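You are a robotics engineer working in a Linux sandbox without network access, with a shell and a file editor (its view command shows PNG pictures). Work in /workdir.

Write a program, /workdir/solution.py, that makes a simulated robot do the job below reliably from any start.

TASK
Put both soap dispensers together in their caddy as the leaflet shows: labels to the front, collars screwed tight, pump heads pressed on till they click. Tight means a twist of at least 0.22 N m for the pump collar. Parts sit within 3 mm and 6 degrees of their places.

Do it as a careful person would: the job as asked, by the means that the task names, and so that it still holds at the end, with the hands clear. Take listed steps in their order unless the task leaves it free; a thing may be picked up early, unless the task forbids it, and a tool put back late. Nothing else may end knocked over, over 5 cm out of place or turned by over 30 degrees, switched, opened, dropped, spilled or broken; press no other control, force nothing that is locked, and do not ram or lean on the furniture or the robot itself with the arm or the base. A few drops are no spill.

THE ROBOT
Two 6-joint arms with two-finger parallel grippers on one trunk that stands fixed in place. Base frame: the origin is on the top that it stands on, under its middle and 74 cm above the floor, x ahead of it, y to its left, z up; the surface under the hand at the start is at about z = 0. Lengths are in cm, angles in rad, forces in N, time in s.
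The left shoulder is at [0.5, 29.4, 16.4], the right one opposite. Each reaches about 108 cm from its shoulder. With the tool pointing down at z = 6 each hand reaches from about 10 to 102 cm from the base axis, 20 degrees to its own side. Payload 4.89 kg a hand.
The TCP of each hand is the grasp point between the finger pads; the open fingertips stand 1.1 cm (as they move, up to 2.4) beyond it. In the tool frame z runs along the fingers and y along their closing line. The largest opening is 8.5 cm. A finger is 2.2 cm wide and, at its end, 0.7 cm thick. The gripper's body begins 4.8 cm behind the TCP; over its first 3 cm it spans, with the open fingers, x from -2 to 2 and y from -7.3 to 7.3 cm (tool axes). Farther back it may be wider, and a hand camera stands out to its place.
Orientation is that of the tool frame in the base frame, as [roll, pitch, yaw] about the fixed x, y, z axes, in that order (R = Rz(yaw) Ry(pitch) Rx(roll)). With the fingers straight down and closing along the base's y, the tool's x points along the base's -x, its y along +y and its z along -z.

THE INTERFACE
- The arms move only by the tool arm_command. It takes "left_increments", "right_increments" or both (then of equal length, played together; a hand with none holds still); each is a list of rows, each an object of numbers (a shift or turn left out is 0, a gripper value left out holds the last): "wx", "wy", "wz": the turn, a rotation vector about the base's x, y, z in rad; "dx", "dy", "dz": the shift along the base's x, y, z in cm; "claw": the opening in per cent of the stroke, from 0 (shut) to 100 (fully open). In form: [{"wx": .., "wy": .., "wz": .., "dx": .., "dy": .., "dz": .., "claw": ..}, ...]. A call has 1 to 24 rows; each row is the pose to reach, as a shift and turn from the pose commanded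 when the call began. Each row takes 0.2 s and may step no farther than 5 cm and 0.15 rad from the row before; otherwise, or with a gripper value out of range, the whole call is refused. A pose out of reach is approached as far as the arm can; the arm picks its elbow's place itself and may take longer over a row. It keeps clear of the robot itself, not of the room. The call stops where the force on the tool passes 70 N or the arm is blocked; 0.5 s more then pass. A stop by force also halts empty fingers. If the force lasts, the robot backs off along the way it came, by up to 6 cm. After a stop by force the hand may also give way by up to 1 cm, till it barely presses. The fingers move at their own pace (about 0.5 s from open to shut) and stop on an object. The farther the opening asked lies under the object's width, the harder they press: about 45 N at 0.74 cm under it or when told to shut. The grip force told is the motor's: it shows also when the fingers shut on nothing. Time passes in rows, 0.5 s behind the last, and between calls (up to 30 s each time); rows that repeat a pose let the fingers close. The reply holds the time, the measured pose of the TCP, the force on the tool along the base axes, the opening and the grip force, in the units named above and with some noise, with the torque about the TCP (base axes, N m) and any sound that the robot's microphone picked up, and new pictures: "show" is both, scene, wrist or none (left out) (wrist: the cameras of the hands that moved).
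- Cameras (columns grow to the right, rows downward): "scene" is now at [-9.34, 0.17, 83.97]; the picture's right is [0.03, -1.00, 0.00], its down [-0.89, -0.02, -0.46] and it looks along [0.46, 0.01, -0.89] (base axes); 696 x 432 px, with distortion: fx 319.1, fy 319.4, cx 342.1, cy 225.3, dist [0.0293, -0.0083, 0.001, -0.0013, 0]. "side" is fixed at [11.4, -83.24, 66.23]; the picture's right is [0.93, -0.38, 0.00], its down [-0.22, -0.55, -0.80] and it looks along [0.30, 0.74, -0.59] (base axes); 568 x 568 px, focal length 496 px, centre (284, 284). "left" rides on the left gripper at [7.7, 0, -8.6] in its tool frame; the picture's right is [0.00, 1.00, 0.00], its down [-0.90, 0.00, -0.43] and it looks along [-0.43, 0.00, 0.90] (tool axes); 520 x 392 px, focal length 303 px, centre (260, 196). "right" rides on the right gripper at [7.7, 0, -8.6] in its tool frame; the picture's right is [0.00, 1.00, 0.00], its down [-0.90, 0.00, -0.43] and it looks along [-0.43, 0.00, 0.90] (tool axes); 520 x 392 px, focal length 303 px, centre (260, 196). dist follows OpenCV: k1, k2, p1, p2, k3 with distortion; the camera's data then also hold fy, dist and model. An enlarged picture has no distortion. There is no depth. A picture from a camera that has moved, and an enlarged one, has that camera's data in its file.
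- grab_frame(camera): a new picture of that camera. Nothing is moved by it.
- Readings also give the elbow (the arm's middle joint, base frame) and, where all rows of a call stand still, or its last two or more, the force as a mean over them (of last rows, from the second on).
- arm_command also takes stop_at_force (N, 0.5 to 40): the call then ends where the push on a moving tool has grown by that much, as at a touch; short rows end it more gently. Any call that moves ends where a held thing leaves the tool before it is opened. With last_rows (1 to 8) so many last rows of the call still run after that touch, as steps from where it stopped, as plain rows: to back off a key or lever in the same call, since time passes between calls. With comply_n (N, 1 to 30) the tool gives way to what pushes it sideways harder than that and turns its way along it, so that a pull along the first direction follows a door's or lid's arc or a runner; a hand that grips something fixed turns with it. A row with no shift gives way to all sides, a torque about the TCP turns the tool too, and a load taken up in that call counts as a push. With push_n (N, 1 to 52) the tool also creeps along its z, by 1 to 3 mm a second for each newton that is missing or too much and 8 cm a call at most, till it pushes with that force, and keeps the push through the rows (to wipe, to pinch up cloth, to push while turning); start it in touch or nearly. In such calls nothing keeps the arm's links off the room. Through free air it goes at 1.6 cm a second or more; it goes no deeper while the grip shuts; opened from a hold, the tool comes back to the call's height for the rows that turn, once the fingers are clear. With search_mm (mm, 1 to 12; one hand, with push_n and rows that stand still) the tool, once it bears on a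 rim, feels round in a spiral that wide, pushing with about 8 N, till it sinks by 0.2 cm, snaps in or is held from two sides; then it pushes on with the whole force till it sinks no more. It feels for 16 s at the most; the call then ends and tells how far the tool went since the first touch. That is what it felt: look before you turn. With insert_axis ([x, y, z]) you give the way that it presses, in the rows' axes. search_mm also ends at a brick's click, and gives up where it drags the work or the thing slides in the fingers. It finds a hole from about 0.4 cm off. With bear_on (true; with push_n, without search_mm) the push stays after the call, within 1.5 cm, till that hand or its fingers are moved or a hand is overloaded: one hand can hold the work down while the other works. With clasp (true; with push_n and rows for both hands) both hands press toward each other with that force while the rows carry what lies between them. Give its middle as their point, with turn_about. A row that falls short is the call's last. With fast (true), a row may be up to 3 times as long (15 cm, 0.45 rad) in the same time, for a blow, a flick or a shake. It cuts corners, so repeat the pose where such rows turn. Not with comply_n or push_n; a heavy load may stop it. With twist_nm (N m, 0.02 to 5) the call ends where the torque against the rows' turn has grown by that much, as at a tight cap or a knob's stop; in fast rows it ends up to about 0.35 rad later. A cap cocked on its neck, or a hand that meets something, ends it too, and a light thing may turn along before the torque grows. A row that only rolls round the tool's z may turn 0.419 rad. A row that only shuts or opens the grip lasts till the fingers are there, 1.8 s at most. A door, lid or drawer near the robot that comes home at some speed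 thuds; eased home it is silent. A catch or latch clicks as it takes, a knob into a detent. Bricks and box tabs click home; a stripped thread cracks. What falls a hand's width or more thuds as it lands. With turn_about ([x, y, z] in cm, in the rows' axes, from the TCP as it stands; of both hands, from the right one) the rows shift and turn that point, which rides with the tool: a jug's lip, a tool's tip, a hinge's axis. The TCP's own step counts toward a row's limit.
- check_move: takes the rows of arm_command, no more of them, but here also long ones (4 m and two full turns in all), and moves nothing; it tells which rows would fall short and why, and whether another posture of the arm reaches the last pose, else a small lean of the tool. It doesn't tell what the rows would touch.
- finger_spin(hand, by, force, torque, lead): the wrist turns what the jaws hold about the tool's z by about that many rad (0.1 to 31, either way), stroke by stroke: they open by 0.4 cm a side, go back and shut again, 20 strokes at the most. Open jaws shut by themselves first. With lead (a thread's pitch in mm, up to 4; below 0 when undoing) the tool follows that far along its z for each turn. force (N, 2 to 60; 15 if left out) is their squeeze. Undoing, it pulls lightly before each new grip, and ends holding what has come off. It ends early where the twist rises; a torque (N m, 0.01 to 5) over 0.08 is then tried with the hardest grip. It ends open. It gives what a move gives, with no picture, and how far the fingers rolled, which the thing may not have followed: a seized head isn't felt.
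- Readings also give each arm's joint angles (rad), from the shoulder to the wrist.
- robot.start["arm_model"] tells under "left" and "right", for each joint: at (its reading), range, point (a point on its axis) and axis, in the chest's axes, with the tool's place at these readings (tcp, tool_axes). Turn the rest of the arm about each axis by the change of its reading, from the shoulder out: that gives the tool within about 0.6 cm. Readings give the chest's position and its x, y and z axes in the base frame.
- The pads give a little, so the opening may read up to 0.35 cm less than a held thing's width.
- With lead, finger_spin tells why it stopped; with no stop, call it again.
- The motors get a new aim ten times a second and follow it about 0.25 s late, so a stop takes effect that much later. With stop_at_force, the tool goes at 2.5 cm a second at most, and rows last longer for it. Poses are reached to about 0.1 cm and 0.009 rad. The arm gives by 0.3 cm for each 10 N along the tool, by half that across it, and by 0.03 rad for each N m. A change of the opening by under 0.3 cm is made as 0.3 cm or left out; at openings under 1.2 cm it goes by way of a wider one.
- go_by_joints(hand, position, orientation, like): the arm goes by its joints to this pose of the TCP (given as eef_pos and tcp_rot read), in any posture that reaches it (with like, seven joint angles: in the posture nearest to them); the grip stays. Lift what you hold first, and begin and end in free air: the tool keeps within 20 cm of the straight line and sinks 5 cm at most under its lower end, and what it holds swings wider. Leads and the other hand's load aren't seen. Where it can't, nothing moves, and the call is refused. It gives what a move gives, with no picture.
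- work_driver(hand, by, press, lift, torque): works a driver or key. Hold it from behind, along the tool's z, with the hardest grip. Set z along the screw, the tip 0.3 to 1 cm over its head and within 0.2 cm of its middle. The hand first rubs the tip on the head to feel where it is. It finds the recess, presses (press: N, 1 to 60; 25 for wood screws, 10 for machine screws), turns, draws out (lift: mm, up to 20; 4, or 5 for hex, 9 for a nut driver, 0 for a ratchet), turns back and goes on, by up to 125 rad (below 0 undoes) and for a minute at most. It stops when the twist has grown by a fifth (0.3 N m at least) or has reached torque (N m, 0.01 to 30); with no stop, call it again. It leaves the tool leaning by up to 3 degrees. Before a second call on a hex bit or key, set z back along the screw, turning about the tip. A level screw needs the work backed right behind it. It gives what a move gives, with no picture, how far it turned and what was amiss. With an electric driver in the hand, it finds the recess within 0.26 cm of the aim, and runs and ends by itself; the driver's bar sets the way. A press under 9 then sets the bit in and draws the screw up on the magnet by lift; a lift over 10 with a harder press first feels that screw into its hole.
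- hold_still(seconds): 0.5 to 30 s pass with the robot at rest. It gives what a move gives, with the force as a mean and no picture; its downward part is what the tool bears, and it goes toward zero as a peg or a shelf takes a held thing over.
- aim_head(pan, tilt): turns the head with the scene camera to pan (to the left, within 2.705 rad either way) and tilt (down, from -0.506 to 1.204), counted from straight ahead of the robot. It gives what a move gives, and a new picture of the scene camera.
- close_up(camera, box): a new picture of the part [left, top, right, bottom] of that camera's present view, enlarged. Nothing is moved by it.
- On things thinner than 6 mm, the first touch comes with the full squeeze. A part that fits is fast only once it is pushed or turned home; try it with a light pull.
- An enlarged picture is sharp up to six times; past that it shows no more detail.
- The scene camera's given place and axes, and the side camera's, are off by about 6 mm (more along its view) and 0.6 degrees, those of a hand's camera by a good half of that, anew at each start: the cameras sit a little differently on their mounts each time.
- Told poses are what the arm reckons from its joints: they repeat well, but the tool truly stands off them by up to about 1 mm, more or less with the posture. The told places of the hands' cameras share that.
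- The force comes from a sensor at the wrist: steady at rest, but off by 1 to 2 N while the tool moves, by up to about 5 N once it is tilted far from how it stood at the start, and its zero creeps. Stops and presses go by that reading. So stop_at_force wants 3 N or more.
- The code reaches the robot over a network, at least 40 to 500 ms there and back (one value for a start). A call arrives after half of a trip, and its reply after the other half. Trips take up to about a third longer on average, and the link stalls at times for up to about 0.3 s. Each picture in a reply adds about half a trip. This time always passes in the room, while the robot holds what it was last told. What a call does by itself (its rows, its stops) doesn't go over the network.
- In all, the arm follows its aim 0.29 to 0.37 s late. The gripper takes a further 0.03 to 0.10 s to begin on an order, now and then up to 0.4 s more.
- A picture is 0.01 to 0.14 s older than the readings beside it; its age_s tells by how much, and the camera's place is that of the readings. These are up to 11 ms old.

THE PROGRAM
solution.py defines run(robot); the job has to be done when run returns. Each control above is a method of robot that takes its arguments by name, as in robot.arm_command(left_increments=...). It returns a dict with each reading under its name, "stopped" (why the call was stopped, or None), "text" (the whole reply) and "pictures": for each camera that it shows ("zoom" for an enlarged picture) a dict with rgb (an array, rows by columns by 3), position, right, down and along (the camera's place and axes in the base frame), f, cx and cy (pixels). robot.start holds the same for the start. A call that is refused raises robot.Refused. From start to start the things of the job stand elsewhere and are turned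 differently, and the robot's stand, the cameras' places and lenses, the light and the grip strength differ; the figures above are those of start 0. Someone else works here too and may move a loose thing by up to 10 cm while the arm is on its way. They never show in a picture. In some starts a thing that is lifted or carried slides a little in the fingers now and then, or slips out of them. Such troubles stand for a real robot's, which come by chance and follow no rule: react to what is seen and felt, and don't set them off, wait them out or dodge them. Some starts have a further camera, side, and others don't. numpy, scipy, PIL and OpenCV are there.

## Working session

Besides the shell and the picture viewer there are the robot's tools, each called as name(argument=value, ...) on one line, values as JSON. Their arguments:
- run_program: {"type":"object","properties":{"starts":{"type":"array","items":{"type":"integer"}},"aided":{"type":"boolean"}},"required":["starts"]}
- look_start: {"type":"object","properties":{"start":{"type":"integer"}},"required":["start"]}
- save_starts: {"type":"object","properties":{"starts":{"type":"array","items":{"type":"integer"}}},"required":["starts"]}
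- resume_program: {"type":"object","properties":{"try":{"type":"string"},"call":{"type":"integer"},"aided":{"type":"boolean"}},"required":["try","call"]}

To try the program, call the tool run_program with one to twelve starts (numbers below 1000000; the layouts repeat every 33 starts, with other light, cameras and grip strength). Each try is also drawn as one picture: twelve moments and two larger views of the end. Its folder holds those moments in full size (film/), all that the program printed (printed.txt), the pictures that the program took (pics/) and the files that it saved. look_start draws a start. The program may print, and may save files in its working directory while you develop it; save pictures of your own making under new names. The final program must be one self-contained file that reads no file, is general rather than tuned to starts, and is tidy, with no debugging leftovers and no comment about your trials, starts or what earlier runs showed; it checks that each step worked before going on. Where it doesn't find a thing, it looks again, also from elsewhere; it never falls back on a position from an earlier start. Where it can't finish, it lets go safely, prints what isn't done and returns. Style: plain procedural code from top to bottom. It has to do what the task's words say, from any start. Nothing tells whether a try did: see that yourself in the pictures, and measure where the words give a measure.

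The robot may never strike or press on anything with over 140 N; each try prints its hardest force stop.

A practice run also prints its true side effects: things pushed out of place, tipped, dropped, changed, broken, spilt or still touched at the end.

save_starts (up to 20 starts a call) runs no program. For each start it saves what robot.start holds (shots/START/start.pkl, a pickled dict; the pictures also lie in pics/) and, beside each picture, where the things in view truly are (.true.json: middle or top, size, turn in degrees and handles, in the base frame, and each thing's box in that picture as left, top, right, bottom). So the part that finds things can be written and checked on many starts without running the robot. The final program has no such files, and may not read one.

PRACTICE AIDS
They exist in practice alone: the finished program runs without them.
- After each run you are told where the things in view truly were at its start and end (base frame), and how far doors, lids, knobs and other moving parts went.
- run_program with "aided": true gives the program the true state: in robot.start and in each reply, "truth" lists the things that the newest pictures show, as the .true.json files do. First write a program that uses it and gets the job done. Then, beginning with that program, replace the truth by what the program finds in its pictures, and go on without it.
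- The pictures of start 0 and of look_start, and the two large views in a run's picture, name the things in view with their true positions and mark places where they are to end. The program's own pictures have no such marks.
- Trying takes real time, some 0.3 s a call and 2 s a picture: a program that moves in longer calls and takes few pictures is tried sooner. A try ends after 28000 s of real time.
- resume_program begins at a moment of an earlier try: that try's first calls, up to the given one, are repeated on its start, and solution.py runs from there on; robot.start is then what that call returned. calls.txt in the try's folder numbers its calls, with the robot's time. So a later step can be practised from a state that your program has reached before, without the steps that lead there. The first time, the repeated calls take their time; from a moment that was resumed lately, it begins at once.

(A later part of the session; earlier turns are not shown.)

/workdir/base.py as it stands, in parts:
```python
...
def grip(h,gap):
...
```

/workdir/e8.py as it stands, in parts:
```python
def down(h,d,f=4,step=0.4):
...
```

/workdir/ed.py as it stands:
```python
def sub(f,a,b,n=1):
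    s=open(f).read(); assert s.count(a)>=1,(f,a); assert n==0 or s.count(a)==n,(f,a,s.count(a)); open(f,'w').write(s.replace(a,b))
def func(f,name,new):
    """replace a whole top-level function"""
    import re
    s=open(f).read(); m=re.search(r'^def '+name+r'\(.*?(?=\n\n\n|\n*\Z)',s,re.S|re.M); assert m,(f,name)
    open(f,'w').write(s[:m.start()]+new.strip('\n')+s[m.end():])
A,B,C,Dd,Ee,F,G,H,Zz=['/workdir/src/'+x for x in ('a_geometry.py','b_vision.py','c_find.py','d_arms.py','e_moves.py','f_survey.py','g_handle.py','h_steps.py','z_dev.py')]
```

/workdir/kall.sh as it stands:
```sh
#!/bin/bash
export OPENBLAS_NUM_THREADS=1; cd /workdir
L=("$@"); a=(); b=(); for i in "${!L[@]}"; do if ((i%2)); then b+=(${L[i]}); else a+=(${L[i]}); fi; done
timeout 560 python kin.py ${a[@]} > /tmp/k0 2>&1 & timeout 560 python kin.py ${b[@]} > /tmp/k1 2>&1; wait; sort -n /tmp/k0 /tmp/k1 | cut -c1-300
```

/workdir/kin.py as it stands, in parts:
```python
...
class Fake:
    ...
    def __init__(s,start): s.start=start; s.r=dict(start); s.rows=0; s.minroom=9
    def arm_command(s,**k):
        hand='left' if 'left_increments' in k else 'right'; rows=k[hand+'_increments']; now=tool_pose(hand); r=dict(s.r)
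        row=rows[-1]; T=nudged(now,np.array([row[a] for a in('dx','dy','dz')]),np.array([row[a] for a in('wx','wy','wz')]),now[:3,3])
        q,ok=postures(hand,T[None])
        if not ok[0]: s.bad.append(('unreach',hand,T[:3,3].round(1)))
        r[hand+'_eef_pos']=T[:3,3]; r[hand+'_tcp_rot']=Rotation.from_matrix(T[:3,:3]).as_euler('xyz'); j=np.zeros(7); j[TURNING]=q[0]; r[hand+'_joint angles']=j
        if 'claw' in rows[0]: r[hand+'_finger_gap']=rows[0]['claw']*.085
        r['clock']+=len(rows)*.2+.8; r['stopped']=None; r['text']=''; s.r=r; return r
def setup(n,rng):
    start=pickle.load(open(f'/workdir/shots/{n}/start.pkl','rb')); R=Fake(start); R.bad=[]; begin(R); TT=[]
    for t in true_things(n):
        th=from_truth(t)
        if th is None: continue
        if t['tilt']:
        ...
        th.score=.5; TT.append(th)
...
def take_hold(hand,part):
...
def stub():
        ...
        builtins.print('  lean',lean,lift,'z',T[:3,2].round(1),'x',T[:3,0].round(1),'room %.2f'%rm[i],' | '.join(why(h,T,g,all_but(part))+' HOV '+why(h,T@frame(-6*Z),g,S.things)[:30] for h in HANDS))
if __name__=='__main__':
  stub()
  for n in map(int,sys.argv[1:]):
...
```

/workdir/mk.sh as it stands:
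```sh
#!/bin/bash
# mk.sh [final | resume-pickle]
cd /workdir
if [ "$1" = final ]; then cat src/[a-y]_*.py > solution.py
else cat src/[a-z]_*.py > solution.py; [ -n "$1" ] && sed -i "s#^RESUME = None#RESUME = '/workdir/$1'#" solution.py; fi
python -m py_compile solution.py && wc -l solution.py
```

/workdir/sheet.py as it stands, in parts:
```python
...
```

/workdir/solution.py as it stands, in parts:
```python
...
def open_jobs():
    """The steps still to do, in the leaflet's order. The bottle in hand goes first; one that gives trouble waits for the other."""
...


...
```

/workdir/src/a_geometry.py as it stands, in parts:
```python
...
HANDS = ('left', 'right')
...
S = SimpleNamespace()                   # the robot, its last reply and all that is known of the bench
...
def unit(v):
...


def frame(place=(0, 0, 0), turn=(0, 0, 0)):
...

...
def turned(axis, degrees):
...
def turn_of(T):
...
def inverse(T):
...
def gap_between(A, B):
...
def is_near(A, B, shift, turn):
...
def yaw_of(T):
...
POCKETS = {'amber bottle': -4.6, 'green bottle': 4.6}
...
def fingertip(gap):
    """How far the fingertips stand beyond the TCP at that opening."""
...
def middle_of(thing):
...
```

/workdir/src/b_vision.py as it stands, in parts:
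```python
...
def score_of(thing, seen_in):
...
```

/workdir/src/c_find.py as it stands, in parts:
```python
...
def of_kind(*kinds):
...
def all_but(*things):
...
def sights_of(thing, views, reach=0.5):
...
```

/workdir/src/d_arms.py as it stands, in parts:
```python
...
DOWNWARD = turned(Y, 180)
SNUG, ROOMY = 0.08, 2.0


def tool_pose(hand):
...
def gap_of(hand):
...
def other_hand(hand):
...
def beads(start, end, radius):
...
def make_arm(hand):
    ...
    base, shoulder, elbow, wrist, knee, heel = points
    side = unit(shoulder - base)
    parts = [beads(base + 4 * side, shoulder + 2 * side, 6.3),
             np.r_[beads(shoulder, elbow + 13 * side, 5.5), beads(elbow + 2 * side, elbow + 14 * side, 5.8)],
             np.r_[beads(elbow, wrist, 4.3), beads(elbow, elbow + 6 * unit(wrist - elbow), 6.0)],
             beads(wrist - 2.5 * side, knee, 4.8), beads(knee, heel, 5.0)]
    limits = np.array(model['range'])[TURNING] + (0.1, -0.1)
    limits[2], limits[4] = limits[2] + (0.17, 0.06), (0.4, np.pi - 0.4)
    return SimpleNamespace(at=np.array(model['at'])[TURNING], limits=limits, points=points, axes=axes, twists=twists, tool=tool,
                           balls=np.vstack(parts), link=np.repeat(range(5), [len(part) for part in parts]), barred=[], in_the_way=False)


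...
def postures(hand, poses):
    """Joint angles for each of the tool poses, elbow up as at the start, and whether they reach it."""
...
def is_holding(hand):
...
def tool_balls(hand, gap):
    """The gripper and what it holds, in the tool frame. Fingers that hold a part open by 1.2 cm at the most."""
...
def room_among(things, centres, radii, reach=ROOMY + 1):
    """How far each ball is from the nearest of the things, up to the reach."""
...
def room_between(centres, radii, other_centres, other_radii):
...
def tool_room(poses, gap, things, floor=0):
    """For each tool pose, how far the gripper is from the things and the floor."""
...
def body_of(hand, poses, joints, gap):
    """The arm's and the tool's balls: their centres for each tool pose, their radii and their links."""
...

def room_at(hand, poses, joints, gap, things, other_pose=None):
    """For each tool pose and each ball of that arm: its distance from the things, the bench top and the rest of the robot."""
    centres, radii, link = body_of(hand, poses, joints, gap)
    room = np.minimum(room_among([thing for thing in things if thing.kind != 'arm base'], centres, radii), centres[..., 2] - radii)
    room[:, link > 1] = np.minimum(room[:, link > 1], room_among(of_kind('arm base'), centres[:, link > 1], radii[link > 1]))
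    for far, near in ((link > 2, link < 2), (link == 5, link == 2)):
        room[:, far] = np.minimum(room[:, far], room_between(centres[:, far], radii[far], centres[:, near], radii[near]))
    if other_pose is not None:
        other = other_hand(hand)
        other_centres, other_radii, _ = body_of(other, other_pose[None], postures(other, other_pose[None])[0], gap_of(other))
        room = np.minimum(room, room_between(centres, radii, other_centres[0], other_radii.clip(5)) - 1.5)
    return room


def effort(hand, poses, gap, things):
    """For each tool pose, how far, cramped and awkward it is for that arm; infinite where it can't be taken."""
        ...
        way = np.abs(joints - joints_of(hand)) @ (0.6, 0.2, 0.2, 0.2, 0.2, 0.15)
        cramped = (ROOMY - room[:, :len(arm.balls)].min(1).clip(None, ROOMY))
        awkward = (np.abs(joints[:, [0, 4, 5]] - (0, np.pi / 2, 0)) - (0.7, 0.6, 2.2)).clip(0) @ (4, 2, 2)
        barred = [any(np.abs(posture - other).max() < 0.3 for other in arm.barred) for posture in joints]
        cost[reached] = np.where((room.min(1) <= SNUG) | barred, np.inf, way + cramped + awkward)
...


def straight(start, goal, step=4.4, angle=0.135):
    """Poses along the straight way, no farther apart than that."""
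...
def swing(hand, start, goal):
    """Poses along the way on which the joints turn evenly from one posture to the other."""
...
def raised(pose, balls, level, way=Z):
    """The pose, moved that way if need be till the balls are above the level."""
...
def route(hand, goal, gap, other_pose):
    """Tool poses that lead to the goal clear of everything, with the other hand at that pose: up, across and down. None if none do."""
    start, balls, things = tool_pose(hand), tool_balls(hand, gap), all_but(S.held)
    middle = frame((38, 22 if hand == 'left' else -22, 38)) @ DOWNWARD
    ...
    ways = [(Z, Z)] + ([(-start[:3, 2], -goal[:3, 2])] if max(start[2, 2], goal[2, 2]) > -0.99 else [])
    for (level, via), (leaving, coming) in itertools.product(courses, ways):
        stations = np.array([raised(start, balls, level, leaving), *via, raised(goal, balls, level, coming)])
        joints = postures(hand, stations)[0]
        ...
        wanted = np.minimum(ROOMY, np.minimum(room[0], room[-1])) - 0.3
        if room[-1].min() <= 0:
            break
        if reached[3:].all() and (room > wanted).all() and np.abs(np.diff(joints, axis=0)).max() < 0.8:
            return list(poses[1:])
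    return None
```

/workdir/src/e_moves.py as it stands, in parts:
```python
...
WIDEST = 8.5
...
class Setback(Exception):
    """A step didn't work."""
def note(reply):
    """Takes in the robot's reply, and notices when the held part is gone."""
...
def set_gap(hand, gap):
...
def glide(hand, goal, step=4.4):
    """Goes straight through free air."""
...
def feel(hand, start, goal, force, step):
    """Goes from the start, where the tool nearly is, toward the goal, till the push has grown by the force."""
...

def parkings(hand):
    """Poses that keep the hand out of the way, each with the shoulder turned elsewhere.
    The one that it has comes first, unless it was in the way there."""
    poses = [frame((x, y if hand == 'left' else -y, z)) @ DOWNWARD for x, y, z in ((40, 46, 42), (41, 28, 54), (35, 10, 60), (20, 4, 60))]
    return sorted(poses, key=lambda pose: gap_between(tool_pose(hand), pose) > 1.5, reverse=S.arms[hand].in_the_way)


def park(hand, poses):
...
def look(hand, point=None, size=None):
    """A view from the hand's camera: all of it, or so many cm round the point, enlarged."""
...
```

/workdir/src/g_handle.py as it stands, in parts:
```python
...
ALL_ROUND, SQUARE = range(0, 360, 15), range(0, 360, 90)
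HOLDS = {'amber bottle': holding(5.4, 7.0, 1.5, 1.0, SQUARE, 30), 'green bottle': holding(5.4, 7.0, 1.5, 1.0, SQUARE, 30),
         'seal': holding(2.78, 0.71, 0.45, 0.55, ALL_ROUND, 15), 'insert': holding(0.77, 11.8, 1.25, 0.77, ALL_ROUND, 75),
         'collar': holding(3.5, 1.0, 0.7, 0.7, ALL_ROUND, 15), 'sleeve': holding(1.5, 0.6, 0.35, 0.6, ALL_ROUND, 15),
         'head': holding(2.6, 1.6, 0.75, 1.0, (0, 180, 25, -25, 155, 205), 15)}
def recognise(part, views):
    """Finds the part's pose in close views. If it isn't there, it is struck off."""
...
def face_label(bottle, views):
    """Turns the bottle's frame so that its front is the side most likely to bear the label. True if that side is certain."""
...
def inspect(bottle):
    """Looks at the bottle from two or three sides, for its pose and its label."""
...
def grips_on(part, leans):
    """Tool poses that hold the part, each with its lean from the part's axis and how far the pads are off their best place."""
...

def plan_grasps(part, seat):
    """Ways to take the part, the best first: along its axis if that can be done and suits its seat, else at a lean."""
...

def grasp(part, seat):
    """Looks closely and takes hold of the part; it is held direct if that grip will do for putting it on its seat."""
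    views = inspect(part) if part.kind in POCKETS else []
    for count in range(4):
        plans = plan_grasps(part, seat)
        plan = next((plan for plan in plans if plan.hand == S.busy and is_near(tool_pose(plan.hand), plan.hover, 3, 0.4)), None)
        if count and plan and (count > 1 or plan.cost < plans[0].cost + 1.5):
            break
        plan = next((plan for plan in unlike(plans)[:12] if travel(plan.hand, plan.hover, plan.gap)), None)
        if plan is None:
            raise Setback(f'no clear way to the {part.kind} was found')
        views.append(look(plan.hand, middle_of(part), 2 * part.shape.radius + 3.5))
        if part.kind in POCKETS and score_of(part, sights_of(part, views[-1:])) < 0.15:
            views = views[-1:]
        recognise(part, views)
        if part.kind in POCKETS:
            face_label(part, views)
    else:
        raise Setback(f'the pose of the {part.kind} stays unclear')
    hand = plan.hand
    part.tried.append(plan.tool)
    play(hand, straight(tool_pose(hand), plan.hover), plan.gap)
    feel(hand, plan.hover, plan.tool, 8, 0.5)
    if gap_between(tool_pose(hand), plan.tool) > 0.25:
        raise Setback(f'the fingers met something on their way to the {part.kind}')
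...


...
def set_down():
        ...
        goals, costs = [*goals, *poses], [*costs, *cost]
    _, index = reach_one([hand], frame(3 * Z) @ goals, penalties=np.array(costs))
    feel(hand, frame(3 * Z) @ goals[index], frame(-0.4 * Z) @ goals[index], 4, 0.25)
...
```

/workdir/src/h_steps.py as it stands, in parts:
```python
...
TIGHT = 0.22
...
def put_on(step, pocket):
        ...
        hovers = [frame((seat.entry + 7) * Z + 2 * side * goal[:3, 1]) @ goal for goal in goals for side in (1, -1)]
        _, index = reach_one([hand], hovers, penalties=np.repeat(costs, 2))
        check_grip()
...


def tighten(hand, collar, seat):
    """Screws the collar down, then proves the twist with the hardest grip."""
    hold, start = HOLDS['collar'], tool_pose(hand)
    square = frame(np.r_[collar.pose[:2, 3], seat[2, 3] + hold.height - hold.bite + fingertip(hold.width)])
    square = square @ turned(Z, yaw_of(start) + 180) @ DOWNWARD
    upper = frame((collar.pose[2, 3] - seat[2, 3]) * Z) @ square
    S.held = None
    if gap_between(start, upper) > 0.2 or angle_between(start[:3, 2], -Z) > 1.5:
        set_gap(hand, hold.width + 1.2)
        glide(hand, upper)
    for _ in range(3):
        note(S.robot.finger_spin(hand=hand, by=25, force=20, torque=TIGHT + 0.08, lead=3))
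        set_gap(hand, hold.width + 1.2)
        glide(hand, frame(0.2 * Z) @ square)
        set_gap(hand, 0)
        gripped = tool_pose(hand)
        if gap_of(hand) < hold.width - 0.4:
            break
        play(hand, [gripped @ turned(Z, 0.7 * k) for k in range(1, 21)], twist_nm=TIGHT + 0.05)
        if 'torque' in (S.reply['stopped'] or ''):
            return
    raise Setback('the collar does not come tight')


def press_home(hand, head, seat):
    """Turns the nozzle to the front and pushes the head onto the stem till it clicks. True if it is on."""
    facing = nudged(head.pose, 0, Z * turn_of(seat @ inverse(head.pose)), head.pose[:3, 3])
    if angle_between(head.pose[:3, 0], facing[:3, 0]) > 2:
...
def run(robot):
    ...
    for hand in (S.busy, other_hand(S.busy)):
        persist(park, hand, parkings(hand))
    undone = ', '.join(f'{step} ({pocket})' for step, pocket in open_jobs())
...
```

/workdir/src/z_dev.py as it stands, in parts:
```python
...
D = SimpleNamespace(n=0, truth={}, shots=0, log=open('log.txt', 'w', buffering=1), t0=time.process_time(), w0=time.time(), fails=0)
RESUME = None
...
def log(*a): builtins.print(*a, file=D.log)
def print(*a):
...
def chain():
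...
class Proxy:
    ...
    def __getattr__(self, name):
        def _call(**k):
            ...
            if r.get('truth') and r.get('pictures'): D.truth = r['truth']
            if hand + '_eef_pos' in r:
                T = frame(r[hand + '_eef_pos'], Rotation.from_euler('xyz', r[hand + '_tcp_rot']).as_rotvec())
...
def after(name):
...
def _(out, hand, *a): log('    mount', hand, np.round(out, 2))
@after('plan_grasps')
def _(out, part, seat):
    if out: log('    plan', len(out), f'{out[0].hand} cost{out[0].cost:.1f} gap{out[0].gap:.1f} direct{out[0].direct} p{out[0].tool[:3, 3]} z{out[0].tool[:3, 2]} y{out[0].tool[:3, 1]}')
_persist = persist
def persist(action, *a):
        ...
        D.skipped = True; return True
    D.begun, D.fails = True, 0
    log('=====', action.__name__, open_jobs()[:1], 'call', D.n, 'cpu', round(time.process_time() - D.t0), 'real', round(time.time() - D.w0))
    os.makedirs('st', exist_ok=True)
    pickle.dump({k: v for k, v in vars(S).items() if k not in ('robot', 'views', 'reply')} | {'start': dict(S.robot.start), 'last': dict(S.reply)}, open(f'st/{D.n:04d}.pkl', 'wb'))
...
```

```bash
cd /workdir && cp -r src /tmp/src_bak1 && cat > /tmp/e1.py <<'E'
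import sys; sys.path.insert(0,'/workdir')
from ed import *
sub(Dd,"SNUG, ROOMY = 0.08, 2.0","SNUG, ROOMY = 0.08, 2.0\nSHY = 1.0                               # the robot keeps at least so far from itself")
sub(Dd,"""    side = unit(shoulder - base)
""","""    side, corner = unit(shoulder - base), knee + axes[4] * (axes[4] @ (heel - knee))
""")
sub(Dd,"beads(wrist - 2.5 * side, knee, 4.8), beads(knee, heel, 5.0)]","beads(wrist - 2.5 * side, knee, 4.8),\n             np.r_[beads(knee, corner, 4.6), beads(corner - 2 * tool[:3, 2], corner + 2 * tool[:3, 2], 4.6)]]")
func(Dd,'room_at','''
def room_at(hand, poses, joints, gap, things, other_pose=None):
    """For each tool pose: the room of each ball of that arm from the rest of the robot, then from the things and the bench top."""
    centres, radii, link = body_of(hand, poses, joints, gap)
    outer = np.minimum(room_among([thing for thing in things if thing.kind != 'arm base'], centres, radii), centres[..., 2] - radii)
    inner = np.full(outer.shape, ROOMY + 1)
    inner[:, link > 1] = room_among(of_kind('arm base'), centres[:, link > 1], radii[link > 1] + SHY)
    for far, near in ((link > 2, link < 2), (link == 5, link == 2)):
        inner[:, far] = np.minimum(inner[:, far], room_between(centres[:, far], radii[far] + SHY, centres[:, near], radii[near]))
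    if other_pose is not None:
        other = other_hand(hand)
        other_centres, other_radii, _ = body_of(other, other_pose[None], postures(other, other_pose[None])[0], gap_of(other))
        inner = np.minimum(inner, room_between(centres, radii + SHY, other_centres[0], other_radii.clip(5)))
    return np.hstack([inner, outer])
''')
sub(Dd,"cramped = (ROOMY - room[:, :len(arm.balls)].min(1).clip(None, ROOMY))","cramped = 2 * (ROOMY - room[:, :-len(tool_balls(hand, gap))].min(1)).clip(0)")
sub(Dd,"any(np.abs(posture - other).max() < 0.3 for other in arm.barred)","any(np.abs(posture - other).max() < width for other, width in arm.barred)")
sub(Dd,", barred=[], in_the_way=False)",", barred=[])")

func(Ee,'play','''
def rows_to(hand, poses, gap):
    """The rows that lead from the present pose through the poses, as an argument for the robot."""
    now, turn, rows = tool_pose(hand), np.zeros(3), []
    for pose in poses:
        short = turn_of(pose @ inverse(now))
        turn = min((short, short - 2 * np.pi * unit(short)), key=lambda way: np.linalg.norm(way - turn))
        rows.append(dict(zip(('dx', 'dy', 'dz', 'wx', 'wy', 'wz'), np.r_[(pose - now)[:3, 3], turn].tolist())))
    if gap is not None:
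        rows[0]['claw'] = gap / WIDEST * 100
    return {hand + '_increments': rows}


def play(hand, poses, gap=None, **options):
    """Leads the tool through the poses. False if it was stopped."""
    for first in range(0, len(poses), 20):
        if not is_near(tool_pose(hand), poses[first], 4.95, 0.149):
            return False
        note(S.robot.arm_command(**rows_to(hand, poses[first:first + 20], gap), **options))
        if S.reply['stopped']:
            return False
    return True
''')
func(Ee,'follow','''
def bar(hand, pose, width):
    """Rules out the postures within so many rad of the one for that pose."""
    S.arms[hand].barred.append((postures(hand, pose[None])[0][0], width))


def follow(hand, goal, gap, beyond=()):
    """Takes the tool to the goal and the empty fingers to the gap. False if there is no clear way there and on to the poses beyond."""
    poses, claw = route(hand, goal, gap, tool_pose(other_hand(hand))), None if is_holding(hand) else gap
    if poses is None:
        return False
    S.verdict = S.robot.check_move(**rows_to(hand, [*poses[::-(len(poses) // 21 + 1)][::-1], *beyond], claw))['text']
    if 'fall short' in S.verdict:
        return False
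    if not play(hand, poses, claw) or gap_between(tool_pose(hand), goal) > 1:
        bar(hand, goal, 0.3 if S.reply['stopped'] else 0.1)
        raise Setback(f'the {hand} arm was held up on its way')
    return True
''')
func(Ee,'parkings','''
def parkings(hand):
    """Poses that keep the hand out of the way, each with the shoulder turned elsewhere. The one that it has comes first."""
    poses = [frame((x, y if hand == 'left' else -y, z)) @ DOWNWARD for x, y, z in ((40, 46, 42), (41, 28, 54), (35, 10, 60), (20, 4, 60))]
    return sorted(poses, key=lambda pose: gap_between(tool_pose(hand), pose) > 1.5)
''')
func(Ee,'travel','''
def travel(hand, goal, gap=WIDEST, beyond=()):
    """Takes the tool to the goal, with the other hand parked where it leaves room. False if there is no clear way."""
    other, last, S.verdict = other_hand(hand), np.array([goal, *beyond][-1:]), ''
    joints = postures(hand, last)[0]
    for pose in parkings(other):
        if room_at(hand, last, joints, gap, [], pose).min() > 0 and route(hand, goal, gap, pose) and park(other, [pose]):
            if follow(hand, goal, gap, beyond):
                S.busy = hand
                return True
            if 'fall short' in S.verdict and 'the other arm' not in S.verdict:
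                break
    if 'fall short' in S.verdict:
        bar(hand, last[0], 0.1)
    return False
''')
func(Ee,'reach_one','''
def reach_one(hands, poses, penalties=0, beyond=None):
    """Takes one of the hands to the handiest of the poses, and gives that hand and the pose's index.
    beyond: for each pose, one that the tool is to go on to."""
    costs = np.array([effort(hand, poses, WIDEST, all_but(S.held)) + penalties + 0.5 * (hand != S.busy) for hand in hands])
    for which, index in zip(*np.unravel_index(np.argsort(costs, None)[:12], costs.shape)):
        if np.isfinite(costs[which, index]) and travel(hands[which], poses[index], beyond=() if beyond is None else [beyond[index]]):
            return hands[which], index
    raise Setback('no clear way was found')
''')
func(G,'plan_grasps','''
def plan_grasps(part, seat, leans):
    """Ways to take the part at those leans from its axis. Along its axis alone, they have to suit its seat too."""
    hold, others, plans = HOLDS[part.kind], all_but(part), []
    grips = grips_on(part, leans)
    for play_room in () if not grips else (2.0, 1.0) if part.kind in POCKETS else (1.4, 0.7):
        gap, (tools, lean, off) = hold.width + play_room, map(np.array, zip(*grips))
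        free = (tool_room(tools, gap, S.things) > SNUG) & (tool_room(tools, hold.width, others) > SNUG)
        tools, lean, off = tools[free], lean[free], off[free]
        if not free.any():
            continue
        hovers = tools @ frame(-(9 if part.kind in POCKETS else 6) * Z)
        crowded = 2 * (1.2 - tool_room(frame(Z) @ tools, gap, others)).clip(0) + 6 * (0.3 - tool_room(tools, gap, others)).clip(0)
        slope = np.degrees(np.arccos(-tools[:, 2, 2].clip(-1, 1)))
        cost = crowded + 2 * off - play_room + (slope / 30) ** 2 + (lean / 30) ** 2
        detour = 7 - 1.5 * tool_room(inverse(part.pose) @ tools, gap, []).clip(-3, 0)
        for tried in part.tried:
            cost += 3 * (np.abs(tools[:, :3, 1] @ tried[:3, 1]) > 0.9)
        for hand in HANDS:
            total = cost + (effort(hand, tools, gap, others) + effort(hand, hovers, gap, S.things)) / 2 + 0.5 * (hand != S.busy)
            onward = np.where(np.abs(lean) <= hold.lean, 0, np.inf)
            if hold.spins is not ALL_ROUND:
                onward += effort(hand, seat @ inverse(part.pose) @ tools, gap, all_but(part, *of_kind('caddy'))) / 2
            total += np.minimum(onward, detour) if len(leans) > 1 else onward
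            plans += [SimpleNamespace(cost=total[i], hand=hand, tool=tools[i], hover=hovers[i], gap=gap, direct=np.isfinite(onward[i]),
                                      at_hand=is_near(tool_pose(hand), hovers[i], 3, 0.4)) for i in np.flatnonzero(np.isfinite(total))]
    return plans
''')
func(G,'unlike','''
def hover_over(part, seat, choices, loyalty):
    """Takes a hand over the part for the best grip that it can get to. Choices of leans that give none are struck off.
    loyalty: how much worse a grip may be over which a hand stands already."""
    while choices:
        tried = []
        for plan in sorted(plan_grasps(part, seat, choices[0]), key=lambda plan: plan.cost - loyalty * plan.at_hand):
            if len(tried) < 20 and not any(plan.hand == other.hand and is_near(plan.tool, other.tool, 9, 0.4) for other in tried):
                if travel(plan.hand, plan.hover, plan.gap, [plan.tool]):
                    return plan
                tried.append(plan)
        choices.pop(0)
    part.tried.append(np.eye(4))
    raise Setback(f'the {part.kind} cannot be reached')
''')
func(G,'grasp','''
def grasp(part, seat):
    """Looks closely and takes hold of the part; it is held direct if that grip will do for putting it on its seat."""
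    views = inspect(part) if part.kind in POCKETS else []
    choices = [[0], range(-135, 136, 15)]
    for count in range(4):
        plan = hover_over(part, seat, choices, 1.5 * count ** 2)
        if count and plan.at_hand:
            break
        views.append(look(plan.hand, middle_of(part), 2 * part.shape.radius + 3.5))
        if part.kind in POCKETS and score_of(part, sights_of(part, views[-1:])) < 0.15:
            views = views[-1:]
        recognise(part, views)
        if part.kind in POCKETS:
            face_label(part, views)
    else:
        raise Setback(f'the pose of the {part.kind} stays unclear')
    part.tried.append(plan.tool)
    feel(plan.hand, plan.hover, plan.tool, 8, 0.5)
    if gap_between(tool_pose(plan.hand), plan.tool) > 0.25:
        raise Setback(f'the fingers met something on their way to the {part.kind}')
    take_hold(plan.hand, part)
    part.tried, part.direct = [], plan.direct
''')
sub(G,"penalties=np.array(costs))","penalties=np.array(costs), beyond=goals)")
sub(H,"penalties=np.repeat(costs, 2))","penalties=np.repeat(costs, 2), beyond=np.repeat(frame(seat.rest * Z) @ goals, 2, 0))")
func(H,'tighten','''
def tighten(hand, collar, seat):
    """Screws the collar down, then proves the twist with the hardest grip."""
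    hold = HOLDS['collar']

    def square(foot, spin=0):
        place = np.r_[collar.pose[:2, 3], foot + hold.height - hold.bite + fingertip(hold.width)]
        return frame(place) @ turned(Z, yaw_of(tool_pose(hand)) + 180 + spin) @ DOWNWARD

    S.held = None
    if not is_near(tool_pose(hand), square(collar.pose[2, 3]), 0.2, 0.025):
        set_gap(hand, hold.width + 1.2)
        glide(hand, square(collar.pose[2, 3]))
    for _ in range(3):
        note(S.robot.finger_spin(hand=hand, by=25, force=20, torque=TIGHT + 0.08, lead=3))
        set_gap(hand, hold.width + 1.2)
        regrips = np.array([square(seat[2, 3] + 0.2, spin) for spin in (0, -30, 30)])
        glide(hand, regrips[np.abs(postures(hand, regrips)[0][:, 5]).argmin()])
        set_gap(hand, 0)
        gripped = tool_pose(hand)
        if gap_of(hand) < hold.width - 0.4:
            break
        play(hand, [gripped @ turned(Z, 0.7 * k) for k in range(1, 21)], twist_nm=TIGHT + 0.05)
        if 'torque' in (S.reply['stopped'] or ''):
            return
    raise Setback('the collar does not come tight')
''')
sub(Zz,"""@after('plan_grasps')
def _(out, part, seat):
    if out: log('    plan', len(out), f'{out[0].hand} cost{out[0].cost:.1f} gap{out[0].gap:.1f} direct{out[0].direct} p{out[0].tool[:3, 3]} z{out[0].tool[:3, 2]} y{out[0].tool[:3, 1]}')""",
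"""@after('hover_over')
def _(out, part, seat, choices, loyalty):
    if out: log('    plan', len(choices), f'{out.hand} cost{out.cost:.1f} gap{out.gap:.1f} direct{out.direct} near{out.at_hand} p{out.tool[:3, 3]} z{out.tool[:3, 2]} y{out.tool[:3, 1]}')""")
sub(Zz,"""            if hand + '_eef_pos' in r:""","""            if name == 'check_move':
                D.n -= not CHECKS_COUNT
                if 'every row' not in r['text']: log(D.n, hand[0].upper(), 'CHECK', chain(), len(k[hand + '_increments']), r['text'][:130])
            elif hand + '_eef_pos' in r:""")
sub(Zz,"RESUME = None\n","RESUME = None\nCHECKS_COUNT = True\n")
sub('/workdir/kin.py',"    def arm_command(s,**k):","    def check_move(s,**k): return {'text':'every row is in reach'}\n    def arm_command(s,**k):")
E
python /tmp/e1.py && ./mk.sh && time ./kall.sh $(seq 0 32)
```

```text
1749 solution.py
0 views [3, 3, 5, 5] 2 t 57 368 cpu 20 ok [] [] []
1 views [3, 3, 5, 6] 2 t 56 341 cpu 20 ok ['seal(46,38)l0'] [] []
2 views [3, 3, 5, 6] 2 t 57 335 cpu 18 ok [] [] []
3 views [3, 3, 5, 6] 2 t 53 343 cpu 20 ok [] [] []
4 views [3, 3, 5, 5] 2 t 55 335 cpu 15 ok [] [] []
5 views [3, 3, 5, 6] 2 t 55 405 cpu 38 ok ['amber(28,59)l90', 'amber(42,5)l0'] [] []
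6 views [3, 3, 5, 6] 1 t 43 346 cpu 30 ok [] ["no clear way was found @reach_one<put_on('sleeve', 'green bottle') heldright[38.  4.  6.] tilt0 z[ 0.  0. -1.]"] []
7 views [3, 3, 5, 6] 2 t 56 352 cpu 17 ok [] [] []
8 views [3, 3, 5, 6] 2 t 56 416 cpu 28 ok ['amber(18,23)r90', 'amber(16,-4)r0'] [] []
9 views [3, 3, 5, 5] 2 t 55 344 cpu 16 ok [] [] []
10 views [3, 2, 4, 3] 2 t 55 354 cpu 17 ok [] [] []
11 views [3, 3, 5, 6] 2 t 54 346 cpu 17 ok [] [] []
12 views [3, 3, 5, 6] 2 t 55 330 cpu 13 ok [] [] []
13 views [3, 3, 5, 6] 2 t 54 352 cpu 18 ok [] [] []
14 views [3, 3, 5, 5] 2 t 55 348 cpu 15 ok [] [] []
15 views [3, 3, 5, 6] 2 t 55 326 cpu 13 ok [] [] []
16 views [3, 3, 5, 6] 2 t 55 380 cpu 15 ok ['amber(34,55)l90'] [] []
17 views [3, 3, 5, 5] 2 t 56 346 cpu 15 ok [] [] []
18 views [3, 3, 5, 5] 2 t 55 338 cpu 13 ok [] [] []
19 views [3, 3, 5, 5] 2 t 56 334 cpu 14 ok [] [] []
20 views [3, 3, 5, 5] 1 t 42 341 cpu 16 ok [] [] []
21 views [3, 3, 5, 6] 2 t 55 338 cpu 14 ok [] [] []
22 views [3, 3, 5, 6] 2 t 55 343 cpu 17 ok [] [] []
23 views [3, 3, 5, 6] 2 t 56 348 cpu 15 ok [] [] []
24 views [3, 3, 5, 5] 2 t 55 381 cpu 59 ok ['green(24,36)r0'] [] []
25 views [3, 3, 5, 5] 2 t 56 338 cpu 15 ok [] [] []
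26 views [3, 3, 5, 6] 2 t 56 374 cpu 15 ok ['green(50,52)l0'] [] []
27 views [3, 3, 5, 5] 2 t 53 69 cpu 18 OPEN 11 [] ["no clear way was found @reach_one<put_on('bottle', 'green bottle') heldright[19. 31.  7.] tilt0 z[ 0.  0. -1.]"] []
28 views [3, 2, 4, 3] 2 t 55 423 cpu 24 ok ['green(47,30)l90', 'green(28,14)l0'] [] []
29 views [3, 3, 5, 5] 2 t 56 352 cpu 18 ok [] [] []
30 views [3, 3, 5, 5] 2 t 55 339 cpu 25 ok [] ["no clear way was found @reach_one<put_on('sleeve', 'green bottle') heldright[ 40. -29.   6.] tilt0 z[ 0. -0. -1.]"] []
31 views [3, 3, 5, 6] 2 t 56 316 cpu 13 ok [] [] []
32 views [3, 3, 5, 6] 2 t 54 395 cpu 25 ok ['green(17,54)l0', 'seal(44,52)l0'] [] []
real	6m6.543s
user	10m37.561s
sys	0m2.368s
```

```bash
cd /workdir && cat > kwhy.py <<'E'
"""kin run that explains failing routes"""
import sys; sys.argv=sys.argv[:1]+sys.argv[1:]
src=open('/workdir/kin.py').read().replace("if __name__=='__main__':\n  stub()","""
def route_why(hand,goal,gap,other_pose,N=3):
    import builtins
    start, balls, things = tool_pose(hand), tool_balls(hand, gap), all_but(S.held)
    for level in (19,27,35):
        stations = np.array([raised(start, balls, level), raised(goal, balls, level)]); joints = postures(hand, stations)[0]
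        poses = [start] + (straight(start, stations[0]) if gap_between(start, stations[0]) > 0.1 else []); poses += swing(hand, *joints); poses = np.array(poses + straight(poses[-1], goal))
        joints, reached = postures(hand, poses); room = room_at(hand, poses, joints, gap, things, other_pose); wanted = np.minimum(ROOMY, np.minimum(room[0], room[-1])) - 0.3
        i,j=np.unravel_index((room-wanted).argmin(),room.shape); c,r,l=body_of(hand,poses[i:i+1],joints[i:i+1],gap); n=len(r)
        d={t.kind:room_among([t],c[:,j%n:j%n+1],r[j%n:j%n+1])[0,0] for t in things}; k=min(d,key=d.get)
        builtins.print('   ',hand,'goal',goal[:3,3].round(0),'other',other_pose[:3,3],'lvl',level,'reach',reached.all(),f'row {i}/{len(poses)} {"self" if j<n else "outer"} link{l[j%n]} r{r[j%n]} room {room[i,j]:.2f} want {wanted[j]:.2f} end {room[-1].min():.2f}',k,round(d[k],2),c[0,j%n].round(0))
import dev
_travel=dev.travel; D_left=[int(os.environ.get('N',3))]
def travel2(hand,goal,gap=WIDEST,beyond=()):
    out=_travel(hand,goal,gap,beyond)
    who=[f.name for f in __import__('traceback').extract_stack()]
    if not out and D_left[0]>0 and os.environ.get('IN','put_on') in who:
        D_left[0]-=1
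        for p in parkings(other_hand(hand))[:int(os.environ.get('P',1))]: route_why(hand,goal,gap,p)
    return out
dev.travel=travel2
if __name__=='__main__':
  stub()""")
exec(src)
E
export OPENBLAS_NUM_THREADS=1; (N=1 P=4 python kwhy.py 27; IN=calibrate python kwhy.py 20) > /tmp/o1 2>&1 & (N=1 python kwhy.py 30;  N=1 python kwhy.py 6) > /tmp/o2 2>&1; wait; cat /tmp/o1 /tmp/o2 | cut -c1-260
```

```text
    right goal [33. 13. 18.] other [20.  4. 60.] lvl 19 reach True row 4/12 self link2 r4.3 room -2.28 want 1.70 end 3.00 arm base 3.0 [23.  0. 52.]
    right goal [33. 13. 18.] other [20.  4. 60.] lvl 27 reach True row 9/16 self link3 r4.8 room -6.56 want 1.70 end 3.00 arm base 3.0 [24. 11. 59.]
    right goal [33. 13. 18.] other [20.  4. 60.] lvl 35 reach True row 8/20 self link2 r4.3 room -8.04 want 1.70 end 3.00 arm base 3.0 [23. -1. 59.]
    right goal [33. 13. 18.] other [40. 46. 42.] lvl 19 reach True row 2/12 self link5 r0.0 room -4.46 want 1.08 end 3.00 arm base 3.0 [15. 31. 16.]
    right goal [33. 13. 18.] other [40. 46. 42.] lvl 27 reach True row 2/16 self link5 r0.0 room -4.47 want 1.08 end 3.00 arm base 3.0 [15. 31. 16.]
    right goal [33. 13. 18.] other [40. 46. 42.] lvl 35 reach True row 2/20 self link5 r0.0 room -4.47 want 1.08 end 3.00 arm base 3.0 [15. 31. 16.]
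    right goal [33. 13. 18.] other [41. 28. 54.] lvl 19 reach True row 8/12 self link4 r4.6 room 0.72 want 1.70 end 3.00 arm base 3.0 [31. 16. 53.]
    right goal [33. 13. 18.] other [41. 28. 54.] lvl 27 reach True row 8/16 self link4 r4.6 room -3.66 want 1.70 end 3.00 arm base 3.0 [27. 23. 61.]
    right goal [33. 13. 18.] other [41. 28. 54.] lvl 35 reach True row 10/20 self link4 r4.6 room -4.34 want 1.70 end 3.00 arm base 3.0 [27. 23. 66.]
    right goal [33. 13. 18.] other [35. 10. 60.] lvl 19 reach True row 9/12 self link4 r4.6 room -3.65 want 1.70 end 3.00 arm base 3.0 [33. 13. 53.]
    right goal [33. 13. 18.] other [35. 10. 60.] lvl 27 reach True row 9/16 self link3 r4.8 room -10.16 want 1.70 end 3.00 arm base 3.0 [34.  5. 59.]
    right goal [33. 13. 18.] other [35. 10. 60.] lvl 35 reach True row 9/20 self link3 r4.8 room -9.69 want 1.70 end 3.00 arm base 3.0 [34. 10. 68.]
27 views [3, 3, 5, 5] 2 t 53 69 cpu 22 OPEN 11 [] ["no clear way was found @reach_one<put_on('bottle', 'green bottle') heldright[19. 31.  7.] tilt0 z[ 0.  0. -1.]"] []
    right goal [36. 16. 32.] other [40. 46. 42.] lvl 19 reach True row 5/19 outer link4 r4.6 room 2.43 want 1.70 end 3.00 walls 2.43 [ 50. -28.  67.]
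    right goal [36. 16. 32.] other [40. 46. 42.] lvl 27 reach True row 5/19 outer link4 r4.6 room 2.43 want 1.70 end 3.00 walls 2.43 [ 50. -28.  67.]
    right goal [36. 16. 32.] other [40. 46. 42.] lvl 35 reach True row 6/19 outer link4 r4.6 room 1.06 want 1.70 end 3.00 walls 1.06 [ 50. -24.  68.]
    right goal [36. 16. 22.] other [41. 28. 54.] lvl 19 reach True row 4/5 self link4 r4.6 room 0.73 want 0.43 end -0.40 arm base 3.0 [36. 16. 46.]
    right goal [36. 16. 22.] other [41. 28. 54.] lvl 27 reach True row 4/7 self link4 r4.6 room -1.37 want 1.70 end -0.40 arm base 3.0 [36. 16. 50.]
    right goal [36. 16. 22.] other [41. 28. 54.] lvl 35 reach True row 6/11 self link4 r4.6 room -3.50 want 1.70 end -0.40 arm base 3.0 [36. 16. 58.]
    right goal [36. 16. 22.] other [41. 28. 54.] lvl 19 reach True row 14/15 self link4 r4.6 room 0.74 want 0.44 end -0.40 arm base 3.0 [36. 15. 46.]
    right goal [36. 16. 22.] other [41. 28. 54.] lvl 27 reach True row 14/17 self link4 r4.6 room -1.37 want 1.70 end -0.40 arm base 3.0 [36. 15. 50.]
    right goal [36. 16. 22.] other [41. 28. 54.] lvl 35 reach True row 16/21 self link4 r4.6 room -3.49 want 1.70 end -0.40 arm base 3.0 [36. 15. 58.]
20 views [3, 3, 5, 5] 1 t 42 341 cpu 21 ok [] [] []
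    right goal [39. -0. 25.] other [40. 46. 42.] lvl 19 reach True row 1/13 outer link5 r0.0 room 1.60 want 1.70 end 3.00 pump board 1.6 [ 40. -29.  11.]
    right goal [39. -0. 25.] other [40. 46. 42.] lvl 27 reach True row 1/15 outer link5 r0.0 room 1.60 want 1.70 end 3.00 pump board 1.6 [ 40. -29.  11.]
    right goal [39. -0. 25.] other [40. 46. 42.] lvl 35 reach True row 1/19 outer link5 r0.0 room 1.60 want 1.70 end 3.00 pump board 1.6 [ 40. -29.  11.]
30 views [3, 3, 5, 5] 2 t 55 339 cpu 30 ok [] ["no clear way was found @reach_one<put_on('sleeve', 'green bottle') heldright[ 40. -29.   6.] tilt0 z[ 0. -0. -1.]"] []
    right goal [35. 13. 25.] other [40. 46. 42.] lvl 19 reach True row 1/8 outer link5 r0.0 room 1.36 want 1.70 end 3.00 pump board 1.36 [38.  4. 11.]
    right goal [35. 13. 25.] other [40. 46. 42.] lvl 27 reach True row 1/10 outer link5 r0.0 room 1.36 want 1.70 end 3.00 pump board 1.36 [38.  4. 10.]
    right goal [35. 13. 25.] other [40. 46. 42.] lvl 35 reach True row 1/14 outer link5 r0.0 room 1.36 want 1.70 end 3.00 pump board 1.36 [38.  4. 10.]
6 views [3, 3, 5, 6] 1 t 43 346 cpu 28 ok [] ["no clear way was found @reach_one<put_on('sleeve', 'green bottle') heldright[38.  4.  6.] tilt0 z[ 0.  0. -1.]"] []
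```

```bash
cd /workdir && cat > /tmp/e2.py <<'E'
import sys; sys.path.insert(0,'/workdir')
from ed import *
func(Ee,'parkings','''
def parkings(hand):
    """Poses that keep the hand out of the way: aside, or high up with the shoulder turned back. The one that it has comes first."""
    side, base = 1 if hand == 'left' else -1, frame((*S.arms[hand].points[0, :2], 0))
    poses = [frame((40, 46 * side, 42)) @ DOWNWARD]
    poses += [base @ turned(Z, -side * bearing) @ frame((42, -13 * side, 94)) @ turned(Y, 95) for bearing in (25, 45, 68)]
    return sorted(poses, key=lambda pose: gap_between(tool_pose(hand), pose) > 1.5)
''')
sub(Dd,"""    for (level, via), (leaving, coming) in itertools.product(courses, ways):
""","""    narrow = None
    for (level, via), (leaving, coming) in itertools.product(courses, ways):
""")
sub(Dd,"""        wanted = np.minimum(ROOMY, np.minimum(room[0], room[-1])) - 0.3
        if room[-1].min() <= 0:
            break
        if reached[3:].all() and (room > wanted).all() and np.abs(np.diff(joints, axis=0)).max() < 0.8:
            return list(poses[1:])
    return None""","""        if room[-1].min() <= 0:
            break
        least = room[room < np.minimum(room[0], room[-1]) - 0.3].min(initial=ROOMY)
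        if reached[3:].all() and np.abs(np.diff(joints, axis=0)).max() < 0.8:
            if least > ROOMY - 0.3:
                return list(poses[1:])
            if least > narrowest:
                narrow, narrowest = list(poses[1:]), least
    return narrow""")
sub(Dd,"    narrow = None\n","    narrow, narrowest = None, 0.6\n")
sub(Dd,"up, across and down. None if none do.","up, across and down.\n    A narrow way is taken only if there is no roomy one. None if there is no way.")
E
python /tmp/e2.py; sed -i "s/'reach',reached.all(),/'reach',reached.all(),np.abs(np.diff(joints,axis=0)).max().round(2),/" kwhy.py
export OPENBLAS_NUM_THREADS=1; (N=1 P=4 python kwhy.py 27; IN=calibrate N=1 P=4 python kwhy.py 20) > /tmp/o1 2>&1 & (N=1 python kwhy.py 30;  N=1 python kwhy.py 6) > /tmp/o2 2>&1; wait; cat /tmp/o1 /tmp/o2 | cut -c1-260
```

```text
27 views [3, 3, 5, 5] 2 t 63 364 cpu 24 ok [] [] []
20 views [3, 3, 5, 5] 2 t 64 350 cpu 19 ok [] [] []
30 views [3, 3, 5, 5] 2 t 63 346 cpu 20 ok [] [] []
6 views [3, 3, 5, 6] 2 t 65 347 cpu 22 ok [] [] []
```

```bash
cd /workdir && cat >> kwhy.py <<'E'
E
python - <<'E'
import sys; sys.path.insert(0,'/workdir')
from ed import *
sub('/workdir/kwhy.py',"dev.travel=travel2\n","""dev.travel=travel2
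_park=dev.park
def park2(hand,poses):
    was=tool_pose(hand); out=_park(hand,poses)
    if os.environ.get('PARK') and (not out or gap_between(was,tool_pose(hand))>2):
        __import__('builtins').print('park',hand,out,was[:3,3].round(0),poses[0][:3,3].round(0),S.reply['clock'],[f.name for f in __import__('traceback').extract_stack()][3:6])
        if not out: route_why(hand,poses[0],8.5,tool_pose(other_hand(hand)))
    return out
dev.park=park2
""")
E
export OPENBLAS_NUM_THREADS=1; PARK=1 python kwhy.py 20 27 | cut -c1-260
```

```text
park left False [43. 36. 30.] [40. 46. 42.] 0.0 ['travel2', 'travel', 'park2']
    left goal [40. 46. 42.] other [ 60.07 -16.55  28.09] lvl 19 reach True 0.08 row 4/6 outer link0 r6.3 room -3.22 want -3.52 end -4.90 unknown -3.22 [11. 33. 16.]
    left goal [40. 46. 42.] other [ 60.07 -16.55  28.09] lvl 27 reach True 0.08 row 4/6 outer link0 r6.3 room -3.22 want -3.52 end -4.90 unknown -3.22 [11. 33. 16.]
    left goal [40. 46. 42.] other [ 60.07 -16.55  28.09] lvl 35 reach True 0.11 row 5/7 outer link0 r6.3 room -3.22 want -3.52 end -4.90 unknown -3.22 [11. 33. 16.]
park left False [43. 36. 30.] [39. 12. 94.] 0.0 ['travel2', 'travel', 'park2']
    left goal [39. 12. 94.] other [ 60.07 -16.55  28.09] lvl 19 reach True 0.06 row 13/20 outer link5 r0.35 room -3.07 want 1.70 end 3.00 walls -3.07 [51. 21. 78.]
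    left goal [39. 12. 94.] other [ 60.07 -16.55  28.09] lvl 27 reach True 0.06 row 13/20 outer link5 r0.35 room -3.07 want 1.70 end 3.00 walls -3.07 [51. 21. 78.]
    left goal [39. 12. 94.] other [ 60.07 -16.55  28.09] lvl 35 reach True 0.08 row 14/21 outer link5 r0.35 room -2.52 want 1.70 end 3.00 walls -2.52 [50. 21. 78.]
park left True [43. 36. 30.] [27.  3. 94.] 6.0 ['travel2', 'travel', 'park2']
park right True [ 45. -44.  35.] [ 40. -46.  42.] 14.200000000000001 ['travel2', 'travel', 'park2']
park left False [36. 15. 22.] [40. 46. 42.] 40.00000000000001 ['travel2', 'travel', 'park2']
    left goal [40. 46. 42.] other [ 40. -46.  42.] lvl 19 reach True 0.07 row 13/15 outer link0 r6.3 room -3.22 want -3.52 end -4.90 unknown -3.22 [11. 33. 16.]
    left goal [40. 46. 42.] other [ 40. -46.  42.] lvl 27 reach True 0.09 row 15/17 outer link0 r6.3 room -3.22 want -3.52 end -4.90 unknown -3.22 [11. 33. 16.]
    left goal [40. 46. 42.] other [ 40. -46.  42.] lvl 35 reach True 0.1 row 17/19 outer link0 r6.3 room -3.22 want -3.52 end -4.90 unknown -3.22 [11. 33. 16.]
park left True [36. 15. 22.] [39. 12. 94.] 45.800000000000004 ['travel2', 'travel', 'park2']
park right True [ 56. -34.  35.] [ 40. -46.  42.] 80.99999999999999 ['travel2', 'travel', 'park2']
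park left True [14. 24. 27.] [39. 12. 94.] 106.79999999999998 ['fetch', 'grasp', 'hover_over']
park right True [41. 33. 23.] [ 40. -46.  42.] 154.8 ['fetch', 'grasp', 'inspect']
park left True [35. 11. 21.] [40. 46. 42.] 300.3999999999999 ['fetch', 'grasp', 'hover_over']
20 views [3, 3, 5, 5] 2 t 64 350 cpu 19 ok [] [] []
park left False [46. 33. 35.] [40. 46. 42.] 0.0 ['travel2', 'travel', 'park2']
    left goal [40. 46. 42.] other [47.29 -4.26 30.24] lvl 19 reach True 0.11 row 4/6 outer link0 r6.3 room -3.20 want -3.50 end -4.89 unknown -3.2 [11. 33. 16.]
    left goal [40. 46. 42.] other [47.29 -4.26 30.24] lvl 27 reach True 0.11 row 4/6 outer link0 r6.3 room -3.20 want -3.50 end -4.89 unknown -3.2 [11. 33. 16.]
    left goal [40. 46. 42.] other [47.29 -4.26 30.24] lvl 35 reach True 0.11 row 5/7 outer link0 r6.3 room -3.20 want -3.50 end -4.89 unknown -3.2 [11. 33. 16.]
park left False [46. 33. 35.] [39. 12. 94.] 0.0 ['travel2', 'travel', 'park2']
    left goal [39. 12. 94.] other [47.29 -4.26 30.24] lvl 19 reach True 0.06 row 12/19 outer link5 r0.35 room -3.09 want 1.70 end 3.00 walls -3.09 [51. 20. 78.]
    left goal [39. 12. 94.] other [47.29 -4.26 30.24] lvl 27 reach True 0.06 row 12/19 outer link5 r0.35 room -3.09 want 1.70 end 3.00 walls -3.09 [51. 20. 78.]
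    left goal [39. 12. 94.] other [47.29 -4.26 30.24] lvl 35 reach True 0.05 row 13/20 outer link5 r0.35 room -2.85 want 1.70 end 3.00 walls -2.85 [50. 20. 78.]
park left True [46. 33. 35.] [26.  3. 94.] 5.8 ['travel2', 'travel', 'park2']
park right True [ 45. -44.  35.] [ 40. -46.  42.] 13.4 ['travel2', 'travel', 'park2']
park left False [32. 18. 22.] [40. 46. 42.] 39.400000000000006 ['travel2', 'travel', 'park2']
    left goal [40. 46. 42.] other [ 40. -46.  42.] lvl 19 reach True 0.07 row 13/15 outer link0 r6.3 room -3.20 want -3.50 end -4.89 unknown -3.2 [11. 33. 16.]
    left goal [40. 46. 42.] other [ 40. -46.  42.] lvl 27 reach True 0.09 row 15/17 outer link0 r6.3 room -3.20 want -3.50 end -4.89 unknown -3.2 [11. 33. 16.]
    left goal [40. 46. 42.] other [ 40. -46.  42.] lvl 35 reach True 0.1 row 17/19 outer link0 r6.3 room -3.20 want -3.50 end -4.89 unknown -3.2 [11. 33. 16.]
park left True [32. 18. 22.] [39. 12. 94.] 44.2 ['travel2', 'travel', 'park2']
park right True [ 56. -34.  35.] [ 40. -46.  42.] 78.2 ['travel2', 'travel', 'park2']
park left True [14. 26. 27.] [39. 12. 94.] 149.00000000000006 ['fetch', 'grasp', 'hover_over']
park right True [23. 14. 22.] [ 40. -46.  42.] 188.20000000000007 ['fetch', 'grasp', 'hover_over']
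park left True [31. 13. 21.] [40. 46. 42.] 293.4 ['fetch', 'grasp', 'hover_over']
park right True [33. 22. 21.] [ 40. -46.  42.] 381.8 ['fetch', 'grasp', 'hover_over']
27 views [3, 3, 5, 5] 2 t 63 364 cpu 21 ok [] [] []
```

```bash
cd /workdir && cat > /tmp/e3.py <<'E'
import sys; sys.path.insert(0,'/workdir')
from ed import *
func(Ee,'parkings','''
def parkings(hand):
    """Poses that keep the hand out of the way: aside, or high up with the shoulder turned back. The one that it has comes first."""
    side, base = 1 if hand == 'left' else -1, frame((*S.arms[hand].points[0, :2], 0))
    poses = [frame((x, side * y, z)) @ DOWNWARD for x, y, z in ((40, 46, 42), (41, 28, 54))]
    poses += [base @ turned(Z, -side * bearing) @ frame((42, -13 * side, 94)) @ turned(Y, 95) for bearing in (30, 50, 68)]
    return sorted(poses, key=lambda pose: gap_between(tool_pose(hand), pose) > 1.5)
''')
sub(Zz,"CHECKS_COUNT = True\n","CHECKS_COUNT = True\nUNTIL = None\n")
sub(Zz,"    D.begun, D.fails = True, 0\n","    D.begun, D.fails = True, 0\n    if action is install and open_jobs()[0][0] == UNTIL: raise SystemError('enough')\n")
E
python /tmp/e3.py; cat > mk.sh <<'E'
#!/bin/bash
# [UNTIL=step] mk.sh [final | resume-pickle]
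cd /workdir
if [ "$1" = final ]; then cat src/[a-y]_*.py > solution.py
else cat src/[a-z]_*.py > solution.py; [ -n "$1" ] && sed -i "s#^RESUME = None#RESUME = '/workdir/$1'#" solution.py
  [ -n "$UNTIL" ] && sed -i "s#^UNTIL = None#UNTIL = '$UNTIL'#" solution.py; fi
python -m py_compile solution.py && wc -l solution.py
E
./kall.sh 5 8 9 16 24 26 27 28 32 20; UNTIL=seal ./mk.sh
```

```text
5 views [3, 3, 5, 6] 2 t 55 416 cpu 27 ok ['amber(28,59)l90', 'amber(42,5)l0'] [] []
8 views [3, 3, 5, 6] 2 t 56 428 cpu 26 ok ['amber(18,23)r90', 'amber(16,-4)r0'] [] []
9 views [3, 3, 5, 5] 2 t 55 344 cpu 19 ok [] [] []
16 views [3, 3, 5, 6] 2 t 55 392 cpu 22 ok ['amber(34,55)l90'] [] []
20 views [3, 3, 5, 5] 2 t 57 350 cpu 17 ok [] [] []
24 views [3, 3, 5, 5] 2 t 55 395 cpu 24 ok ['green(24,36)r0'] [] []
26 views [3, 3, 5, 6] 2 t 56 374 cpu 21 ok ['green(50,52)l0'] [] []
27 views [3, 3, 5, 5] 2 t 57 364 cpu 23 ok [] [] []
28 views [3, 2, 4, 3] 2 t 55 407 cpu 24 ok ['green(47,30)l90', 'green(28,14)l0'] [] []
32 views [3, 3, 5, 6] 2 t 54 395 cpu 24 ok ['green(17,54)l0', 'seal(44,52)l0'] [] []
1758 solution.py
```

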